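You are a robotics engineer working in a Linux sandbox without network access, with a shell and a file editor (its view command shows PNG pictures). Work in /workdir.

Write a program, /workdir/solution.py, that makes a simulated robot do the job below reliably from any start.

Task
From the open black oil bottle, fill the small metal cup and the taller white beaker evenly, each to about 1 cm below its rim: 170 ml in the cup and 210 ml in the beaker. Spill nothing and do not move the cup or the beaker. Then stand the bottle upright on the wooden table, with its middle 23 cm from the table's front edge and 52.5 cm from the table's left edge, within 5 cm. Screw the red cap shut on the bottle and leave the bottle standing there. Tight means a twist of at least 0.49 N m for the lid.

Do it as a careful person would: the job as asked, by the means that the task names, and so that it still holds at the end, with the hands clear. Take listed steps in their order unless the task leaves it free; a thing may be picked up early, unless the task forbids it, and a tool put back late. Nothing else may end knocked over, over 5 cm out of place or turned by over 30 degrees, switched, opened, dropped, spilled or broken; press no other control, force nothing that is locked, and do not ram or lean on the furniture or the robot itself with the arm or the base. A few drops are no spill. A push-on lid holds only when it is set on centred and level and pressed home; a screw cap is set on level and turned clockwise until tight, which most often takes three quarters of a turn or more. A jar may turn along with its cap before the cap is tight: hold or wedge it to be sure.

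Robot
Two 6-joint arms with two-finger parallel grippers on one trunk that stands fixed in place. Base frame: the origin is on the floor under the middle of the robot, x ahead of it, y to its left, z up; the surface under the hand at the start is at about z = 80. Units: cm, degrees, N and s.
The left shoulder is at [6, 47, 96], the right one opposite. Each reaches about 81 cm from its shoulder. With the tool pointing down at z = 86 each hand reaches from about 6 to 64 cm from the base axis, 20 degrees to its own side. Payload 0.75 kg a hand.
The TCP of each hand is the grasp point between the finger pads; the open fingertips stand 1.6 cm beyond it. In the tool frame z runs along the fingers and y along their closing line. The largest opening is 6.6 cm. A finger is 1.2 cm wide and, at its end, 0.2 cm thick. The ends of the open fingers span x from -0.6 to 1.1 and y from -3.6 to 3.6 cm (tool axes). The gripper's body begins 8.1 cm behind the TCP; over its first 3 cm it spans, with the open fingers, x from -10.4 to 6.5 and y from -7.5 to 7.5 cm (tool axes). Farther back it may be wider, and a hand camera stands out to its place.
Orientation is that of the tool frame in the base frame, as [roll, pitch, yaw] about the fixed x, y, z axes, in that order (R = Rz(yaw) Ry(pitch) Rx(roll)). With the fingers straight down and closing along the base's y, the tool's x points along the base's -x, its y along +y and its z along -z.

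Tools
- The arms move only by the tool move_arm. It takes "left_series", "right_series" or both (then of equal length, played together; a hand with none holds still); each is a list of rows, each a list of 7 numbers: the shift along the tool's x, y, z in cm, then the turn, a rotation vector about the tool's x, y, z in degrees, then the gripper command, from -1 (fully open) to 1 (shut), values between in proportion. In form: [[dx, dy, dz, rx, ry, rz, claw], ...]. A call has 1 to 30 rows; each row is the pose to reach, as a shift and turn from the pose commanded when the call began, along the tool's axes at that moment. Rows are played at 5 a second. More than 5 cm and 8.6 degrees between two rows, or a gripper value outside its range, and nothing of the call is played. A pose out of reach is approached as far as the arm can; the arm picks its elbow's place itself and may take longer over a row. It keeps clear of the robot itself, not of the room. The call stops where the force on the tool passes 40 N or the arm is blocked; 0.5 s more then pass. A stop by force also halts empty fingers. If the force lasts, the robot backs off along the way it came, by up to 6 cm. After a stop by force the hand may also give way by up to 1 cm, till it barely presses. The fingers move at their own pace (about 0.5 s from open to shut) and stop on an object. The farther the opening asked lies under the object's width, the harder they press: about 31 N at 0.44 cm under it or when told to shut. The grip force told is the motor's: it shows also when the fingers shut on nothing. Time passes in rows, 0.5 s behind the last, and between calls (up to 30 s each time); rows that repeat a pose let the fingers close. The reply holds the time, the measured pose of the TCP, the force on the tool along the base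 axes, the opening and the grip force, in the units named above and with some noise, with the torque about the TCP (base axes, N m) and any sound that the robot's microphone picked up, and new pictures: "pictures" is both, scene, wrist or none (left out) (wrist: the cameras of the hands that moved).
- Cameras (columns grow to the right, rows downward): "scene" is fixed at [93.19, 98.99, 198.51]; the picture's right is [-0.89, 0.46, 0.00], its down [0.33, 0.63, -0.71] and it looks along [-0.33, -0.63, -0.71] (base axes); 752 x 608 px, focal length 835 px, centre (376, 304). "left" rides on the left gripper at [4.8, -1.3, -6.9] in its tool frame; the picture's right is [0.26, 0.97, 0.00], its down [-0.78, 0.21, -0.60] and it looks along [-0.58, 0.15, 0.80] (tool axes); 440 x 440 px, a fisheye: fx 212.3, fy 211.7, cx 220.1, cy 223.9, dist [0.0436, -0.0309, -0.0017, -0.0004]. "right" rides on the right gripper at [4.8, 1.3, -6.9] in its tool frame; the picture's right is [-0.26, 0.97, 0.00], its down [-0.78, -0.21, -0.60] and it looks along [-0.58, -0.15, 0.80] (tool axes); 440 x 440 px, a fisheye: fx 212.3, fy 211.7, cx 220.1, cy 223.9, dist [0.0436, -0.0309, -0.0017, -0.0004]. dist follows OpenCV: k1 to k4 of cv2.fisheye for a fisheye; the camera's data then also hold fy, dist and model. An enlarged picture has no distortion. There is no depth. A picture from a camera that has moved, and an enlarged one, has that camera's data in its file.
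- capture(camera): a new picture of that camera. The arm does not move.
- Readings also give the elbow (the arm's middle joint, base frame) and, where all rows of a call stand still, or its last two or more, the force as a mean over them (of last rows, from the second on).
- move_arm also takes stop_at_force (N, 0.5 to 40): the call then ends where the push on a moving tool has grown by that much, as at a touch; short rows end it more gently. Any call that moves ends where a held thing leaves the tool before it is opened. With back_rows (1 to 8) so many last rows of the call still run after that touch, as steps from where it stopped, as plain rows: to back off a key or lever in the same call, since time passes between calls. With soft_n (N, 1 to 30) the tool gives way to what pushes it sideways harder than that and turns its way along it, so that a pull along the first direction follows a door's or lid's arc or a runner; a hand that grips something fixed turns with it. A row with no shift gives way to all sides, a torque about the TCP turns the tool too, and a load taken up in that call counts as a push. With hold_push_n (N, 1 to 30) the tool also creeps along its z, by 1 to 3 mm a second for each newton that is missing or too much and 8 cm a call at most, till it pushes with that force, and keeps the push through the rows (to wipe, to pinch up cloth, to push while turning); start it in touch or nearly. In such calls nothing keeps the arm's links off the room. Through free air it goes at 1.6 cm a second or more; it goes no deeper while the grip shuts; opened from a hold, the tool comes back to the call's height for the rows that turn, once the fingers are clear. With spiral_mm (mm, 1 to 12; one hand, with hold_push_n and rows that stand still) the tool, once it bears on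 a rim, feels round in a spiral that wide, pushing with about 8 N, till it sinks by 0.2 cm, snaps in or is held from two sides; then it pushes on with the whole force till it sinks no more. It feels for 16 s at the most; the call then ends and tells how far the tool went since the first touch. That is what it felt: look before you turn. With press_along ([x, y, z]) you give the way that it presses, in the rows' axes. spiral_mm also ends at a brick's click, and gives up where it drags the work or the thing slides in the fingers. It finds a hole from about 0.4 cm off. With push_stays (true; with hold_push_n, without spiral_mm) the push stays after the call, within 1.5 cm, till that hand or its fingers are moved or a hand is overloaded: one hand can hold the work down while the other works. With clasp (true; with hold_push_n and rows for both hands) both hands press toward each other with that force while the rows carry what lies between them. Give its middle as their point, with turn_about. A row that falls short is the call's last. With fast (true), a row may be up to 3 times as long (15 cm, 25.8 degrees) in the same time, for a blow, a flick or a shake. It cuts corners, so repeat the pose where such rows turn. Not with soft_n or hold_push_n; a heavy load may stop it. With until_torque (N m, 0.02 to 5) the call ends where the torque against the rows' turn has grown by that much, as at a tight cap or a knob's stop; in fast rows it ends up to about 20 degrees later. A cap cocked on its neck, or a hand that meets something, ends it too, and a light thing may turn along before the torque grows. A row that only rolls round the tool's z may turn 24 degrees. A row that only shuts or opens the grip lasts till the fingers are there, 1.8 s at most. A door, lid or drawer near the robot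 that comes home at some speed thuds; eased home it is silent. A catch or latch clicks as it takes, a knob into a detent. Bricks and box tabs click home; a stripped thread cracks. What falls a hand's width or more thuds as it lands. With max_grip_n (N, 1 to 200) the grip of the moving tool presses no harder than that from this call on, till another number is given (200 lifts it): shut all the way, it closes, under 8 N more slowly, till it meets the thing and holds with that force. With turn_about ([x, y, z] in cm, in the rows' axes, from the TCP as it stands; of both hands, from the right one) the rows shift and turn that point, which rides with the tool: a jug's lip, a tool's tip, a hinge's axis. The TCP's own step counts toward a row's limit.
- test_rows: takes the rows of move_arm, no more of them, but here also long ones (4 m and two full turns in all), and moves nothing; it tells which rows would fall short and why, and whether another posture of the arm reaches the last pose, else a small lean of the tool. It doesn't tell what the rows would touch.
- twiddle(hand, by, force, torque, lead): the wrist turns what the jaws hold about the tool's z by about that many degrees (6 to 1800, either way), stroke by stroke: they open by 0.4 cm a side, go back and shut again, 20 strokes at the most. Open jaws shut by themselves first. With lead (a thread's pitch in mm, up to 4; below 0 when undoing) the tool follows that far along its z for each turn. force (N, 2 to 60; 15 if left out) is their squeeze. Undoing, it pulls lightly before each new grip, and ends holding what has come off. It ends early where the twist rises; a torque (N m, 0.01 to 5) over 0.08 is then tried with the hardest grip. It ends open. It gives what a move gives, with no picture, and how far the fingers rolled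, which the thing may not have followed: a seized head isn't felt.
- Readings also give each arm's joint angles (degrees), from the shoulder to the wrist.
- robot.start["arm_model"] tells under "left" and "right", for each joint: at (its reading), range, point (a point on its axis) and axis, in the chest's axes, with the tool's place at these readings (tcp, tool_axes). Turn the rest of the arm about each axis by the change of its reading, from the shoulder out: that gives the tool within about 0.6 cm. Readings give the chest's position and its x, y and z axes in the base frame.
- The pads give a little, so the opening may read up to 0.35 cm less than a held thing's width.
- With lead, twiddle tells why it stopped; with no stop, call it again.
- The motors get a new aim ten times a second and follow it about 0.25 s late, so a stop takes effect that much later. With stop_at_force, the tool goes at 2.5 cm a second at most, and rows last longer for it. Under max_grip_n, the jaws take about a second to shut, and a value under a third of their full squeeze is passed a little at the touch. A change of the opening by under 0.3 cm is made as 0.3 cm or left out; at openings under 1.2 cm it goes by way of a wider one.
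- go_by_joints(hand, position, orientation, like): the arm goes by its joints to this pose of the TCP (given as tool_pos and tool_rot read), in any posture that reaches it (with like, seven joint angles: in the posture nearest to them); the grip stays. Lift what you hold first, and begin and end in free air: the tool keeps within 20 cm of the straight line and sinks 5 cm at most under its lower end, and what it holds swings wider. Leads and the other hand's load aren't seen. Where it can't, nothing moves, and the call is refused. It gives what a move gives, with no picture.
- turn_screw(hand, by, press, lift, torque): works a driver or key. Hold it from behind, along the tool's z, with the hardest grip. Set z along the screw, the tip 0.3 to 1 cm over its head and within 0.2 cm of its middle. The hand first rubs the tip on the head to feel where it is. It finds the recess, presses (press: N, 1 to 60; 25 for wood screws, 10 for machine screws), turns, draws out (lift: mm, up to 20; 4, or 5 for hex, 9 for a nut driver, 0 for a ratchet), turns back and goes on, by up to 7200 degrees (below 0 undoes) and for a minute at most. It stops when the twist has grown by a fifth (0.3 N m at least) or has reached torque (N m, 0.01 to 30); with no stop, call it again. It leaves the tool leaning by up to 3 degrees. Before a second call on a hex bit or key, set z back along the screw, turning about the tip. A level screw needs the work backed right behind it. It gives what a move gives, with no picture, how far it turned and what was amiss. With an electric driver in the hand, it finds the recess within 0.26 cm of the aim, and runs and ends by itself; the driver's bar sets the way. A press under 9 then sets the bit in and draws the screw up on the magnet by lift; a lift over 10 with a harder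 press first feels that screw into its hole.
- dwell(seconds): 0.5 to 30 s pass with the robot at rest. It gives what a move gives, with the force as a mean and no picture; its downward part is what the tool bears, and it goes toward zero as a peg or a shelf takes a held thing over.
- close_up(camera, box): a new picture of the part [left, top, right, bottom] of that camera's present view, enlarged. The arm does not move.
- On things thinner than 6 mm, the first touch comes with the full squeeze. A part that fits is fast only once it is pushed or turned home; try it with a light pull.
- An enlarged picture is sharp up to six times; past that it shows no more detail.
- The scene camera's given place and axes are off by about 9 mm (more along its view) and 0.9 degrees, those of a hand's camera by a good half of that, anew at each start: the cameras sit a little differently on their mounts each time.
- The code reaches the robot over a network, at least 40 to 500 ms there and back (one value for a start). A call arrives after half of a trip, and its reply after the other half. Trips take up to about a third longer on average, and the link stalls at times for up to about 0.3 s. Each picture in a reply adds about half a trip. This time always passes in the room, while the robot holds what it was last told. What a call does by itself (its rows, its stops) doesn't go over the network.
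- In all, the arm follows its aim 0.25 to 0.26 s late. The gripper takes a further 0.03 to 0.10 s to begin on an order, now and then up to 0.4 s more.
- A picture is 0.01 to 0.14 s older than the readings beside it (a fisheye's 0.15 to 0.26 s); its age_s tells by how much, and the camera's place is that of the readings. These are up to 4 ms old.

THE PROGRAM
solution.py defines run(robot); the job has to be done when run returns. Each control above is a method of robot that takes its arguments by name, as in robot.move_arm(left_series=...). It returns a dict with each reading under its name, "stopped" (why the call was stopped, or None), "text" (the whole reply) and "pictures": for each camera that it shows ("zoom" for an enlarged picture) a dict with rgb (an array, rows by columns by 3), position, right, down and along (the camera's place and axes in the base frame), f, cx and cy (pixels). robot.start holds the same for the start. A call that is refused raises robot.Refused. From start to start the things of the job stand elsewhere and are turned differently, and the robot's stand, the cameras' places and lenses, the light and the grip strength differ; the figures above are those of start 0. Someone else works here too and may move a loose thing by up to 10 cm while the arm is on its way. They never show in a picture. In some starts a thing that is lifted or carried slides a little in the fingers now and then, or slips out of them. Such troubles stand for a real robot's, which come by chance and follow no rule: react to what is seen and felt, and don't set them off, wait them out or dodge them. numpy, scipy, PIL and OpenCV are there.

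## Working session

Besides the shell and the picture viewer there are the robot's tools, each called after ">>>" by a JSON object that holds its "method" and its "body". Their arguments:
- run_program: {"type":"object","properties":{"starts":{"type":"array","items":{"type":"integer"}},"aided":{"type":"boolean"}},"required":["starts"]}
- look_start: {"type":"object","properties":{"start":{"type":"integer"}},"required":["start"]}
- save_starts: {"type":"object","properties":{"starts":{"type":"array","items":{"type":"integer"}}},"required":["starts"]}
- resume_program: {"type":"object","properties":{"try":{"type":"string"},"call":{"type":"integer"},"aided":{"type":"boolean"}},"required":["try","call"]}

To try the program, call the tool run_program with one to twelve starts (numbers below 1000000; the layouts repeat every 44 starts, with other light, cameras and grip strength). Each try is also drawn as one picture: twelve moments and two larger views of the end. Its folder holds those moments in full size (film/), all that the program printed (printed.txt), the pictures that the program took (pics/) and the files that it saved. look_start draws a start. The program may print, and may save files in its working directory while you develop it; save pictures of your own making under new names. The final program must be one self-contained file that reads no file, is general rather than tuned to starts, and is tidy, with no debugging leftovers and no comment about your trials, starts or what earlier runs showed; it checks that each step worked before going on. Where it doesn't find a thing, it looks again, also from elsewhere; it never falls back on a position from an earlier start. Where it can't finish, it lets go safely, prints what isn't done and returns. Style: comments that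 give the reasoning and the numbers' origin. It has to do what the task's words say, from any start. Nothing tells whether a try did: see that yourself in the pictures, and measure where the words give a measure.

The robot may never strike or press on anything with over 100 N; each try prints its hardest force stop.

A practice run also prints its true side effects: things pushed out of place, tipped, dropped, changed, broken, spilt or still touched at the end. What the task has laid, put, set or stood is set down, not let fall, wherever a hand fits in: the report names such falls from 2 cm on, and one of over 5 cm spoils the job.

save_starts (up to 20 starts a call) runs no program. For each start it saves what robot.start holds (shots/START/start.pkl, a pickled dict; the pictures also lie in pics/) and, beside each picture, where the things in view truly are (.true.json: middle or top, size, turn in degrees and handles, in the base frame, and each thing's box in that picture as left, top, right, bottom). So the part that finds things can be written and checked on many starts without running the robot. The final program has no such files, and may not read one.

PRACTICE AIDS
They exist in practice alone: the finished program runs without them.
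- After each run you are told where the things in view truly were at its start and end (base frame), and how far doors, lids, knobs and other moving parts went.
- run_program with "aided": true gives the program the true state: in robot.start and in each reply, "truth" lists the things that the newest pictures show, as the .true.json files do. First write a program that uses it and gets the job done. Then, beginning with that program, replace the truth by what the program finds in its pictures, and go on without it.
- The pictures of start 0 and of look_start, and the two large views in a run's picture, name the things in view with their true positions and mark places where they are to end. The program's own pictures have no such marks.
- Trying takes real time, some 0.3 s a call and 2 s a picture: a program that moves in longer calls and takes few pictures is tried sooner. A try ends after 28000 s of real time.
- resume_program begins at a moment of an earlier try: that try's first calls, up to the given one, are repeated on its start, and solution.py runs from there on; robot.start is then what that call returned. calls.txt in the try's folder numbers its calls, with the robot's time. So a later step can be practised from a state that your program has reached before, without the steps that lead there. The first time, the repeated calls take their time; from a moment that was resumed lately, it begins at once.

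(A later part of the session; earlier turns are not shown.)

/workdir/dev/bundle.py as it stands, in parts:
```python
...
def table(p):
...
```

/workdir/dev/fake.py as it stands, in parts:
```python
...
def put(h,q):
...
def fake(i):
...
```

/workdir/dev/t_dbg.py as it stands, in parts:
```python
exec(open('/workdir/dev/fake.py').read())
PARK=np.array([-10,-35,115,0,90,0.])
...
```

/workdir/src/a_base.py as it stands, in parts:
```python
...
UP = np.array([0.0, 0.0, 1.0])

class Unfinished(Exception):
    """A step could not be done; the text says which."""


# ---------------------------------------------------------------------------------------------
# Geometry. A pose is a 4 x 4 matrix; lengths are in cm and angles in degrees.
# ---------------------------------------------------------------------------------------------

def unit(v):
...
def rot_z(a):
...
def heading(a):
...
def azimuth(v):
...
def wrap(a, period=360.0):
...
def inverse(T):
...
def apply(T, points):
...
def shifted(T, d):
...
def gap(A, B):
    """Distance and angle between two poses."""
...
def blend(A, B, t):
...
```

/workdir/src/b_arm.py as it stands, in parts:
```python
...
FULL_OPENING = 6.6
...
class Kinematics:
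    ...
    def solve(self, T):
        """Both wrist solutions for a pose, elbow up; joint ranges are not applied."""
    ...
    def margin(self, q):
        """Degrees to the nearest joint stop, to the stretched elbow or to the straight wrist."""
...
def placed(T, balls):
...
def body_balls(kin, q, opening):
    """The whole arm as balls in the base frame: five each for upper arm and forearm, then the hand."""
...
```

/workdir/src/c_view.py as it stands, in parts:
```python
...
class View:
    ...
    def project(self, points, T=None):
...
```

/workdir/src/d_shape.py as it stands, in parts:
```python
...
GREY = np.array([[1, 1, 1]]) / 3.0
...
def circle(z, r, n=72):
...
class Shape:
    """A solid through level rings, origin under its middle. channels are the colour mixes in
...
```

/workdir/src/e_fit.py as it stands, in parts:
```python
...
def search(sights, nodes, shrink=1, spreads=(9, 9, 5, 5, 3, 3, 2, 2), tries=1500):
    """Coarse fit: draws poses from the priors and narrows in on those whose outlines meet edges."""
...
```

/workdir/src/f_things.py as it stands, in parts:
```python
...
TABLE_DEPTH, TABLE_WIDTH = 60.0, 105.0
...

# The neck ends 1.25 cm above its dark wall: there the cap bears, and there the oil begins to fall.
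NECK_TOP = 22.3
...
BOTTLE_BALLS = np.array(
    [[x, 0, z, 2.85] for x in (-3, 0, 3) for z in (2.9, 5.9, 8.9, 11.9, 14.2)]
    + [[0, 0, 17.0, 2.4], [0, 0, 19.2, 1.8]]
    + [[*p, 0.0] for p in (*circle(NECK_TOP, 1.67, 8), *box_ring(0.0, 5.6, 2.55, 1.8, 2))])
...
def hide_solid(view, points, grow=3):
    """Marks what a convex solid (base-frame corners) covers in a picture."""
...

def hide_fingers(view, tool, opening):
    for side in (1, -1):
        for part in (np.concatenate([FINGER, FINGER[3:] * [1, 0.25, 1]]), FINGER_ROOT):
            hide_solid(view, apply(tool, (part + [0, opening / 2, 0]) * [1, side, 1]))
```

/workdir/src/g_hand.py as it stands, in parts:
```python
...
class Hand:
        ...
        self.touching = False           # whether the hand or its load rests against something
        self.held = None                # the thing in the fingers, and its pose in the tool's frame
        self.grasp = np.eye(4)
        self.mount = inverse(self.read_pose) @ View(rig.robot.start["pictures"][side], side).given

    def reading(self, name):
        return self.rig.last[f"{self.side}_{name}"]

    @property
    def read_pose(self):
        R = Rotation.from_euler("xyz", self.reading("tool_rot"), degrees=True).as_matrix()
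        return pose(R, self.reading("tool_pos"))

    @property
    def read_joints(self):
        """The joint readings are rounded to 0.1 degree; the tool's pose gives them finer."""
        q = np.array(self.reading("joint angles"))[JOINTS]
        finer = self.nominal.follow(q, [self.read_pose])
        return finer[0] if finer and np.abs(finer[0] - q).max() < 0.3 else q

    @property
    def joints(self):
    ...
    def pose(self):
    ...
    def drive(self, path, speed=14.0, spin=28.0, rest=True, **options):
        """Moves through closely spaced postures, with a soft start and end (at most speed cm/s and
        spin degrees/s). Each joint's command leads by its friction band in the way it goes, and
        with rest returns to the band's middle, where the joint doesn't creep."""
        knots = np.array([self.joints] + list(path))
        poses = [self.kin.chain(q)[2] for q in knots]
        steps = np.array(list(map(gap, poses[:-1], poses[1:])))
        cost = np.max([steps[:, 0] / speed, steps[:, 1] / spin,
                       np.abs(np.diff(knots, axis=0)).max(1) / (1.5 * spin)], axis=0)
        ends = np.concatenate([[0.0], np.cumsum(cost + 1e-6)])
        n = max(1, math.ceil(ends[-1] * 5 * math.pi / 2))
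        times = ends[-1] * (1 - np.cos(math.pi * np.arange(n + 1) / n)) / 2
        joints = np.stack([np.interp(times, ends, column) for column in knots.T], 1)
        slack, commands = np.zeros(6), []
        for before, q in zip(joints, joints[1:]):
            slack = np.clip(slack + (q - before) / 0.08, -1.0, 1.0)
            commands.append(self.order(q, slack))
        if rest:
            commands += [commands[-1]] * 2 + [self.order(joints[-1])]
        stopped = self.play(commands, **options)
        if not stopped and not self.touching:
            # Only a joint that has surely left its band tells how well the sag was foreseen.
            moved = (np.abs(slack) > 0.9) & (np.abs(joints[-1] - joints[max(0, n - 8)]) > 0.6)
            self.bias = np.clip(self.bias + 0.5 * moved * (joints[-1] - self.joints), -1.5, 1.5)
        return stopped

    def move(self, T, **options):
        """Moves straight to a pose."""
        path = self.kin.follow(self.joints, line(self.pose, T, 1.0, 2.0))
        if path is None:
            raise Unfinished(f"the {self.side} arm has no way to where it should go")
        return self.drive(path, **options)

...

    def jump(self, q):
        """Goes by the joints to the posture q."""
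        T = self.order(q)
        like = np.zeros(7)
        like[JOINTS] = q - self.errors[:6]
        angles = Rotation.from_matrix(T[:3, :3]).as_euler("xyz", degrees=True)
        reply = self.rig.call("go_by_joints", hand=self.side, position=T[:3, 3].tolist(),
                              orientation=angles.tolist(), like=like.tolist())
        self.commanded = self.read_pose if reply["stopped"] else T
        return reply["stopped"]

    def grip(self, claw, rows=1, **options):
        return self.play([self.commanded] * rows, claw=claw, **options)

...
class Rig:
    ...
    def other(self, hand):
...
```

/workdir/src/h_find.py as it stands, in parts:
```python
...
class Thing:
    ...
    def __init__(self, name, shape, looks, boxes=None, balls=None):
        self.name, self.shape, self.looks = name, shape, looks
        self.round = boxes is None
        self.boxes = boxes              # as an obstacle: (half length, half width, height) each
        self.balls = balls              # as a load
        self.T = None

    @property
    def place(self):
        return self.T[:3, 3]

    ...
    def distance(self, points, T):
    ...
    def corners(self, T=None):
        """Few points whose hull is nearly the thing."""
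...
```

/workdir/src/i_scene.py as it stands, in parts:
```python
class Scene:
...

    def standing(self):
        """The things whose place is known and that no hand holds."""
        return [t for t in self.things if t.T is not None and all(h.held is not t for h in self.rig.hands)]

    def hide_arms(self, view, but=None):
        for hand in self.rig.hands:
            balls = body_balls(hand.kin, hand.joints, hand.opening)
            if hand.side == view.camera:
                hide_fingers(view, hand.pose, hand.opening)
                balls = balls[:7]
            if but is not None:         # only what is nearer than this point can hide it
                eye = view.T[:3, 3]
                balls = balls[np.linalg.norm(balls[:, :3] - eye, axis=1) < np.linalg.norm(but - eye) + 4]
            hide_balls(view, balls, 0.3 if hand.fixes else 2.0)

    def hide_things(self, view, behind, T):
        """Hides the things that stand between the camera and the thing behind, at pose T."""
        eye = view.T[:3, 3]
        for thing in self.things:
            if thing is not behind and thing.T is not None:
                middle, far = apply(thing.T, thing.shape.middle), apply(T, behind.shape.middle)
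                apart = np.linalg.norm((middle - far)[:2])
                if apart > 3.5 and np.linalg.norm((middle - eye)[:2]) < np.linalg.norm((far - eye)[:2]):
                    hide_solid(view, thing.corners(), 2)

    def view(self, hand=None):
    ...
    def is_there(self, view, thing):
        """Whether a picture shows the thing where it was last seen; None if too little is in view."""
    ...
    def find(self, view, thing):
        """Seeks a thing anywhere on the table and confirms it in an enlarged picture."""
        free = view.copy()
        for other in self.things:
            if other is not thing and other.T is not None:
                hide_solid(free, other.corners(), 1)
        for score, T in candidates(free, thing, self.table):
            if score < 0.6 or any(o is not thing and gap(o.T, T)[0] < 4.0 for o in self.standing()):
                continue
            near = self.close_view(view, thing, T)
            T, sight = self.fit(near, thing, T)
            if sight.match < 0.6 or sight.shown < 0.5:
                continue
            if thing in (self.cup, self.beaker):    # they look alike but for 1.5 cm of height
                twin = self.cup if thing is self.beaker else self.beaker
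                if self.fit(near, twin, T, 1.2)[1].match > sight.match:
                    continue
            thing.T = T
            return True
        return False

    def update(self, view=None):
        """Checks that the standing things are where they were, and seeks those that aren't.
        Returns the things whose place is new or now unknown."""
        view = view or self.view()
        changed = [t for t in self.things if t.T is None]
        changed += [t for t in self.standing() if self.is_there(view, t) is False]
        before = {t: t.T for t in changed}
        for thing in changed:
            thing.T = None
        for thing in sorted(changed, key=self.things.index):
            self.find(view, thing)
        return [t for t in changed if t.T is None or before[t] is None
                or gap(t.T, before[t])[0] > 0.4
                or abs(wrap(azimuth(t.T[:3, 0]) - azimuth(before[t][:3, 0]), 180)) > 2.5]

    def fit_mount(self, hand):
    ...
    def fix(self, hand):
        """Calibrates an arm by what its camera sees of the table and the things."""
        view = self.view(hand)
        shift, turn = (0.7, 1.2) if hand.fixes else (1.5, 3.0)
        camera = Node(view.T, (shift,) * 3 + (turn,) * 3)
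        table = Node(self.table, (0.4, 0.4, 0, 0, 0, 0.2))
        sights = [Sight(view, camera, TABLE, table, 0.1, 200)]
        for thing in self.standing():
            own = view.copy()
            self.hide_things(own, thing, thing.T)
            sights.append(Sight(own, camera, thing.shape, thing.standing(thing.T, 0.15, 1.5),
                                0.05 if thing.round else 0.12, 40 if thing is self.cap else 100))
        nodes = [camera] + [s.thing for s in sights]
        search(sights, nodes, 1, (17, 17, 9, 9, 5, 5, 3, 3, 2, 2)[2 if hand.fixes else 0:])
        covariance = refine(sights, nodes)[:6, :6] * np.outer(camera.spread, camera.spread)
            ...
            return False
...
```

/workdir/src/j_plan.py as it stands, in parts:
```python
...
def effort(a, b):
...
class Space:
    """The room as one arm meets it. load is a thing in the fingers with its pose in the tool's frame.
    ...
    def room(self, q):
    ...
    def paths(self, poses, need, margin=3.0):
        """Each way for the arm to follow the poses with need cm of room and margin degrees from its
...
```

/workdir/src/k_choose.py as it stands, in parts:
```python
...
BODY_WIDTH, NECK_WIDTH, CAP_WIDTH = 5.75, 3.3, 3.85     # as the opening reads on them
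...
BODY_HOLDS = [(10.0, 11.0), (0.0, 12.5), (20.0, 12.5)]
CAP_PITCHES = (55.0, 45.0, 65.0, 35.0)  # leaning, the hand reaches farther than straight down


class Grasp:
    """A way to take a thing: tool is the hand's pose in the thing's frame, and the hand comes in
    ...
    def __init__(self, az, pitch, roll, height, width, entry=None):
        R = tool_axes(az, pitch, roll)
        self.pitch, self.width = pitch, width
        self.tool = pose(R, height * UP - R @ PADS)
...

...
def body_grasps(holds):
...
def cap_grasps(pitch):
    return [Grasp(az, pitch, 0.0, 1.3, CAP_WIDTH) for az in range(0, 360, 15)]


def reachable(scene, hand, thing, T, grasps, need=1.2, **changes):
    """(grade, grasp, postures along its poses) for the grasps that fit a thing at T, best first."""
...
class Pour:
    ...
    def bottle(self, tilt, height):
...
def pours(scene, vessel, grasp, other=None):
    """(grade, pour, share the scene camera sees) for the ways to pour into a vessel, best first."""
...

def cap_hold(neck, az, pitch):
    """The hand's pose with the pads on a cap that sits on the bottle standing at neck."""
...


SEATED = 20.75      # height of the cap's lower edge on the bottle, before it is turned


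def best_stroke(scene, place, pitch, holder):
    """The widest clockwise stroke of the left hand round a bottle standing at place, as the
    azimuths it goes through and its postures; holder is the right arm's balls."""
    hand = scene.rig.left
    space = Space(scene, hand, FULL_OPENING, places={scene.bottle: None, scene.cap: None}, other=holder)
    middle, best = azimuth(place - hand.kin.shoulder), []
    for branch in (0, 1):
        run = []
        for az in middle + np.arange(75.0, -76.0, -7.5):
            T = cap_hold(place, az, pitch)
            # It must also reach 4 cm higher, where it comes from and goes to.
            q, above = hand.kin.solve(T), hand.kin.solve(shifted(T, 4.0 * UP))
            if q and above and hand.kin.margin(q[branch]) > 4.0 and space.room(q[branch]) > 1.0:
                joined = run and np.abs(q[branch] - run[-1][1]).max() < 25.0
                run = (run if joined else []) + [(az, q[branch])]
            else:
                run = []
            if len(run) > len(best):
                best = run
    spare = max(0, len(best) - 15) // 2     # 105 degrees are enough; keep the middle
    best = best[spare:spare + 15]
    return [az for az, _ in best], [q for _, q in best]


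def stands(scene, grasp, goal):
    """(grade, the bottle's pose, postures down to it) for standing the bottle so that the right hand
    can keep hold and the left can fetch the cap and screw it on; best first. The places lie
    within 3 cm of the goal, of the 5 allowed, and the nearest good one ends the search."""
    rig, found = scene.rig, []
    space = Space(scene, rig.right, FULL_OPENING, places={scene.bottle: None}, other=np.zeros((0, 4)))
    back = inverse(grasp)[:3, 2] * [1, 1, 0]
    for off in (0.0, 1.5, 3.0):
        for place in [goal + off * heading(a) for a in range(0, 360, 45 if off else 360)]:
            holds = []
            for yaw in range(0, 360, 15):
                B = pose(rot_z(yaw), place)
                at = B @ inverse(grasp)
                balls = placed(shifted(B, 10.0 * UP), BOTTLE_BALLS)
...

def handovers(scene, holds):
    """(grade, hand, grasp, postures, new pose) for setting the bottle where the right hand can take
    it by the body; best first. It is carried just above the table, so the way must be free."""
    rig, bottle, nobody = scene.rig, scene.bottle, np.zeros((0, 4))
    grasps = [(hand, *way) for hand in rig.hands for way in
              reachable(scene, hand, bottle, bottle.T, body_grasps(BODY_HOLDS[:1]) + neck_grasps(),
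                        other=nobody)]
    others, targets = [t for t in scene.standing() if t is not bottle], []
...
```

```bash
cd /workdir && python3 - <<'EOF'
import re
def sub(path,a,b,n=1):
    s=open(path).read()
    assert a in s,(path,a)
    open(path,'w').write(s.replace(a,b,n))

sub('src/a_base.py','''class Unfinished(Exception):
    """A step could not be done; the text says which."""
''','''class Unfinished(Exception):
    """A step can't be done; the text says why."""


class Setback(Exception):
    """Something is not as planned; the step may be planned and tried anew."""
''')
sub('src/f_things.py','''# The neck ends''','''MOUTH = Shape([circle(-0.02, 1.66), circle(0.0, 1.66)], GREY)      # the bottle's black opening

# The neck ends''')
sub('src/f_things.py','''def hide_fingers(''','''def hide_shape(view, shape, T, grow=2):
    for rings in zip(shape.rings, shape.rings[1:]):
        points = apply(T, np.concatenate(rings))
        if (unit(points - view.T[:3, 3]) @ view.T[:3, 2]).max() > 0.3:
            hull = cv2.convexHull(np.clip(view.project(points), -3000, 3000).astype(np.int32))
            cv2.fillConvexPoly(view.hidden, hull, 1)
            cv2.polylines(view.hidden, [hull], True, 1, 2 * grow + 1)
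    view.maps.clear()


def hide_fingers(''')
sub('src/g_hand.py','''            raise Unfinished(f"the {self.side} arm has no way to where it should go")''','''            raise Setback(f"the {self.side} arm has no straight way to where it should go")''')
sub('src/g_hand.py','''        if not stopped and not self.touching:
''','''        if not stopped and not self.touching and "out of reach" not in self.rig.last["text"]:
''')
sub('src/g_hand.py','''    def jump(self, q):''','''    def lower(self, T, most, lag):
        """Goes straight down from T, by most cm at most, until the hand is left lag cm behind (the
        soft joints then press with about 6 N a cm). Returns how far it sank."""
        self.touching = True
        for depth in np.arange(0.4, most + lag + 0.4, 0.4):
            if stopped := self.move(shifted(T, -depth * UP), speed=2.0):
                raise Setback(stopped)
            if depth - (T[2, 3] - self.pose[2, 3]) > lag:
                break
        return T[2, 3] - self.pose[2, 3]

    def jump(self, q):''')
sub('src/g_hand.py','''    def grip(self,''','''    def synchronise(self):
        """Rows count from the pose last commanded, which at the start no reading tells and which
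        may be some degrees off. A move by the joints names its pose outright."""
        for lift in (0.0, 4.0, 8.0):
            try:
                self.jump(self.joints - [0.5 * lift, lift, 0, 0, 0, 0])
                return
            except self.rig.robot.Refused:
                continue

    def grip(self,''')
sub('src/h_find.py','''        self.T = None

    @property
    def place''','''        self.T = None
        self.dry = {}                   # a vessel's inner colour while empty, by camera

    @property
    def place''')
sub('src/i_scene.py','''        for thing in self.things:
            if thing is not behind and thing.T is not None:
                middle, far = apply(thing.T, thing.shape.middle), apply(T, behind.shape.middle)
                apart = np.linalg.norm((middle - far)[:2])
                if apart > 3.5 and np.linalg.norm((middle - eye)[:2]) < np.linalg.norm((far - eye)[:2]):
                    hide_solid(view, thing.corners(), 2)
''','''        for thing in self.standing():
            nearer = np.linalg.norm((thing.place - eye)[:2]) < np.linalg.norm((T[:3, 3] - eye)[:2])
            if thing is not behind and nearer and gap(thing.T, T)[0] > 3.5:
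                hide_shape(view, thing.shape, thing.T)
''')
sub('src/i_scene.py','''    def hide_arms(self, view, but=None):
        for hand in self.rig.hands:
''','''    def hide_arms(self, view, but=None, loads=True):
        for hand in self.rig.hands:
            if hand.held and loads:
                hide_shape(view, hand.held.shape, hand.pose @ hand.grasp, 3)
''')
sub('src/i_scene.py','''        for other in self.things:
            if other is not thing and other.T is not None:
                hide_solid(free, other.corners(), 1)
''','''        for other in self.standing():
            if other is not thing:
                hide_shape(free, other.shape, other.T, 1)
''')
sub('src/i_scene.py','''        Returns the things whose place is new or now unknown."""
        view = view or self.view()
        changed = [t for t in self.things if t.T is None]
        changed += [t for t in self.standing() if self.is_there(view, t) is False]
        before = {t: t.T for t in changed}
        for thing in changed:
            thing.T = None
        for thing in sorted(changed, key=self.things.index):
            self.find(view, thing)
        return [t for t in changed if t.T is None or before[t] is None
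                or gap(t.T, before[t])[0] > 0.4
                or abs(wrap(azimuth(t.T[:3, 0]) - azimuth(before[t][:3, 0]), 180)) > 2.5]
''','''        Returns the things that are no longer where they were."""
        view = view or self.view()
        doubted = {t: t.T for t in self.standing() if self.is_there(view, t) is False}
        for thing in doubted:
            thing.T = None
        for thing in self.things:
            if thing.T is None:
                self.find(view, thing)
        return [t for t, T in doubted.items() if t.T is None or gap(t.T, T)[0] > 0.5
                or abs(wrap(azimuth(t.T[:3, 0]) - azimuth(T[:3, 0]), 180)) > 4.0]
''')
s=open('src/k_choose.py').read()
a=s.index('def cap_hold('); b=s.index('def handovers(')
s=s[:a]+'''SEATED = 20.75      # height of the cap's lower edge on the bottle, before it is turned


def cap_hold(place, az, pitch):
    """The hand's pose with the pads on a cap that sits on the bottle standing at place."""
    return shifted(Grasp(az, pitch, 0.0, SEATED + CAP_HOLD, CAP_WIDTH).tool, place)


def best_stroke(scene, place, pitch, holder):
    """The widest clockwise stroke of the left hand round a bottle standing at place, as its
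    postures 7.5 degrees apart; holder is the right arm's balls."""
    hand = scene.rig.left
    space = Space(scene, hand, FULL_OPENING, places={scene.bottle: None, scene.cap: None}, other=holder)
    middle, best = azimuth(place - hand.kin.shoulder), []
    for branch in (0, 1):
        run = []
        for az in middle + np.arange(75.0, -76.0, -7.5):
            T = cap_hold(place, az, pitch)
            # It must also reach 4 cm higher, where it comes from and goes to.
            q, above = hand.kin.solve(T), hand.kin.solve(shifted(T, 4.0 * UP))
            if q and above and hand.kin.margin(q[branch]) > 4.0 and space.room(q[branch]) > 1.0:
                joined = run and np.abs(q[branch] - run[-1]).max() < 25.0
                run = (run if joined else []) + [q[branch]]
            else:
                run = []
            best = max(best, run, key=len)
    spare = max(0, len(best) - 12) // 2     # 90 degrees are enough; keep the middle
    return best[spare:spare + 13]


class Stand:
    """A way to stand the bottle: its pose, the right arm's postures down to it, and the pitch with
    which the left hand then brings the cap. It keeps one pitch from the table to the neck, so
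    that the cap arrives level."""

    def __init__(self, T, path, pitch):
        self.T, self.path, self.pitch = T, path, pitch


def set_downs(scene, grasp, place):
    """(grade, the bottle's pose, postures down to it) for standing the held bottle at a place."""
    hand, found = scene.rig.right, []
    space = Space(scene, hand, places={scene.bottle: None, scene.cap: None}, other=NOBODY)
    back = unit(inverse(grasp)[:3, 2] * [1, 1, 0])
    for yaw in range(0, 360, 15):
        B = pose(rot_z(yaw), place)
        at, balls = B @ inverse(grasp), placed(B, BOTTLE_BALLS)
        if all((t.distance(balls[:, :3], T) - balls[:, 3]).min() > 1.5 for t, T in space.places.items()):
            out = shifted(at, UP - 9.0 * B[:3, :3] @ back)
            poses = [shifted(at, 11.0 * UP), shifted(at, 4.0 * UP), at, blend(at, out, 0.5), out]
            found += [(grade - effort(hand.joints, path[0]) / 1000, B, path[:3])
                      for path, grade in space.paths(poses, 1.2)]
    return sorted(found, key=lambda f: -f[0])


def stands(scene, grasp, pitches):
    """(grade up to 1, stand) for standing the bottle so that the right hand can keep hold while the
    left screws the cap on; best first. The places lie within 3.6 cm of the goal, of the 5 allowed,
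    and the nearest good one ends the search."""
    found = []
    for off in (0.0, 1.2, 2.4, 3.6):
        for place in [scene.goal + off * heading(a) for a in range(0, 360, 45 if off else 360)]:
            for grade, B, path in set_downs(scene, grasp, place)[:3]:
                holder = body_balls(scene.rig.right.kin, path[-1], BODY_WIDTH)
                for pitch in pitches:
                    span = 7.5 * (len(best_stroke(scene, place, pitch, holder)) - 1)
                    if span >= 30.0:
                        ease = min(grade + 0.5, span / 60.0, 1.0) - 0.05 * off
                        found.append((ease, Stand(B, path, pitch)))
                        if ease > 0.95 - 0.05 * off:
                            return sorted(found, key=lambda f: -f[0])
        if found and max(f[0] for f in found) > 0.85 - 0.05 * off:
            break
    return sorted(found, key=lambda f: -f[0])


def hold_grade(scene, hold, vessels):
    """How well the right hand can pour into the vessels and stand the bottle with this hold."""
    grasp = inverse(body_grasps([hold])[0].tool)
    plans = [pours(scene, vessel, grasp, NOBODY) for vessel in vessels] + [stands(scene, grasp, CAP_PITCHES)]
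    return min(min(options[0][0], 1.0) if options else -9.0 for options in plans)


'''+s[b:]
s=s.replace('''CAP_PITCHES = (55.0, 45.0, 65.0, 35.0)  # leaning, the hand reaches farther than straight down
''','''# Leaning, the hand reaches farther than straight down; under 38 degrees its camera meets the table.
CAP_PITCHES = (55.0, 45.0, 65.0, 38.0)
CAP_HOLD = 1.3      # the pads' height on the cap, which leaves the fingertips 0.5 cm over the table
NOBODY = np.zeros((0, 4))
''').replace("Grasp(az, pitch, 0.0, 1.3, CAP_WIDTH)","Grasp(az, pitch, 0.0, CAP_HOLD, CAP_WIDTH)")
s=s.replace("rig, bottle, nobody = scene.rig, scene.bottle, np.zeros((0, 4))","rig, bottle = scene.rig, scene.bottle").replace("other=nobody","other=NOBODY")
s=s.replace("self.pitch, self.width = pitch, width","self.hold, self.width = (pitch, height), width")
open('src/k_choose.py','w').write(s)
sub('src/i_scene.py','''    def standing(self):''','''    @property
    def goal(self):
        """23 cm from the table's front edge and 52.5 cm from its left one."""
        return self.table[:3, 3] + [23.0 - TABLE_DEPTH / 2, TABLE_WIDTH / 2 - 52.5, 0.0]

    def standing(self):''')
EOF
cat > dev/t_plan.py <<'EOF'
exec(open('/workdir/dev/fake.py').read())
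import warnings;warnings.simplefilter('ignore')
PARK=np.array([-10,-35,115,0,90,0.])
for i in eval(sys.argv[1]):
    rig,sc=fake(i);t0=time.time();put(rig.left,PARK);out=f'{i:2d}'
    g=[hold_grade(sc,h,[sc.cup,sc.beaker]) for h in BODY_HOLDS]
    w=[(reachable(sc,rig.right,sc.bottle,sc.bottle.T,body_grasps([h])) or [(-9,)])[0][0] for h in BODY_HOLDS]
    print(out,np.array(g),np.array(w),f'[{time.time()-t0:.1f}]',flush=True)
EOF
(python3 dev/t_plan.py 'range(0,22)' > /tmp/p1.txt & python3 dev/t_plan.py 'range(22,44)' > /tmp/p2.txt; wait); cat /tmp/p1.txt /tmp/p2.txt
```

```text
 0 [1.   1.   0.88] [0.75 0.71 0.9 ] [3.7]
 1 [ 0.88  1.   -9.  ] [-9 -9 -9] [4.7]
 2 [ 0.94  0.92 -9.  ] [-9 -9 -9] [3.5]
 3 [1.   1.   0.95] [0.51 0.43 0.86] [1.8]
 4 [ 0.47  0.61 -0.08] [-9 -9 -9] [2.7]
 5 [1.   1.   0.94] [-9 -9 -9] [2.4]
 6 [0.96 0.95 0.71] [0.67 0.81 0.23] [1.7]
 7 [1.   1.   0.74] [-9.   -9.    0.35] [1.4]
 8 [1. 1. 1.] [ 0.07 -9.    0.2 ] [2.0]
 9 [1.   1.   0.94] [-9.  -9.   0.7] [2.3]
10 [1. 1. 1.] [-9 -9 -9] [1.8]
11 [1.   1.   0.82] [0.71 0.63 0.88] [3.3]
12 [1. 1. 1.] [-9.   -9.    0.87] [2.0]
13 [1. 1. 1.] [-9 -9 -9] [2.0]
14 [0.89 1.   1.  ] [ 0.38  0.74 -9.  ] [1.6]
15 [1.   1.   0.84] [-9 -9 -9] [2.5]
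16 [1. 1. 1.] [-9 -9 -9] [1.9]
17 [1. 1. 1.] [0.52 0.46 0.87] [2.1]
18 [0.88 1.   0.88] [0.82 0.74 0.9 ] [2.3]
19 [1. 1. 1.] [0.52 0.41 0.81] [2.3]
20 [-0.05  0.56  0.  ] [0.15 0.08 0.19] [3.0]
21 [0.93 0.91 0.86] [-9 -9 -9] [2.1]
22 [0.94 0.87 1.  ] [0.14 0.07 0.2 ] [3.1]
23 [1.   1.   0.88] [0.65 0.6  0.9 ] [2.8]
24 [1. 1. 1.] [0.9  0.89 0.91] [2.0]
25 [1. 1. 1.] [-9.   -9.    0.88] [2.0]
26 [1. 1. 1.] [0.66 0.56 0.82] [2.0]
27 [0.21 0.78 0.36] [-9 -9 -9] [1.4]
28 [ 0.56  0.48 -9.  ] [-9 -9 -9] [1.5]
29 [1.   1.   0.88] [-9 -9 -9] [2.9]
30 [0.88 0.82 0.94] [0.42 0.31 0.71] [3.5]
31 [1. 1. 1.] [0.78 0.75 0.9 ] [2.0]
32 [ 0.61  0.64 -9.  ] [0.84 0.83 0.68] [2.0]
33 [1. 1. 1.] [0.52 0.44 0.88] [1.7]
34 [1. 1. 1.] [ 0.23 -9.    0.87] [1.8]
35 [1.   1.   0.38] [-9.   -9.    0.58] [4.2]
36 [1. 1. 1.] [0.79 0.67 0.88] [1.9]
37 [1.   0.91 0.89] [0.7  0.62 0.12] [1.4]
38 [1.   1.   0.88] [0.54 0.47 0.9 ] [3.6]
39 [ 0.21  0.56 -9.  ] [0.85 0.82 0.86] [2.1]
40 [1. 1. 1.] [0.81 0.64 0.86] [2.3]
41 [1. 1. 1.] [-9.   -9.    0.08] [1.9]
42 [1. 1. 1.] [-9 -9 -9] [2.1]
43 [1.  1.  0.5] [0.36 0.26 0.52] [3.6]
```

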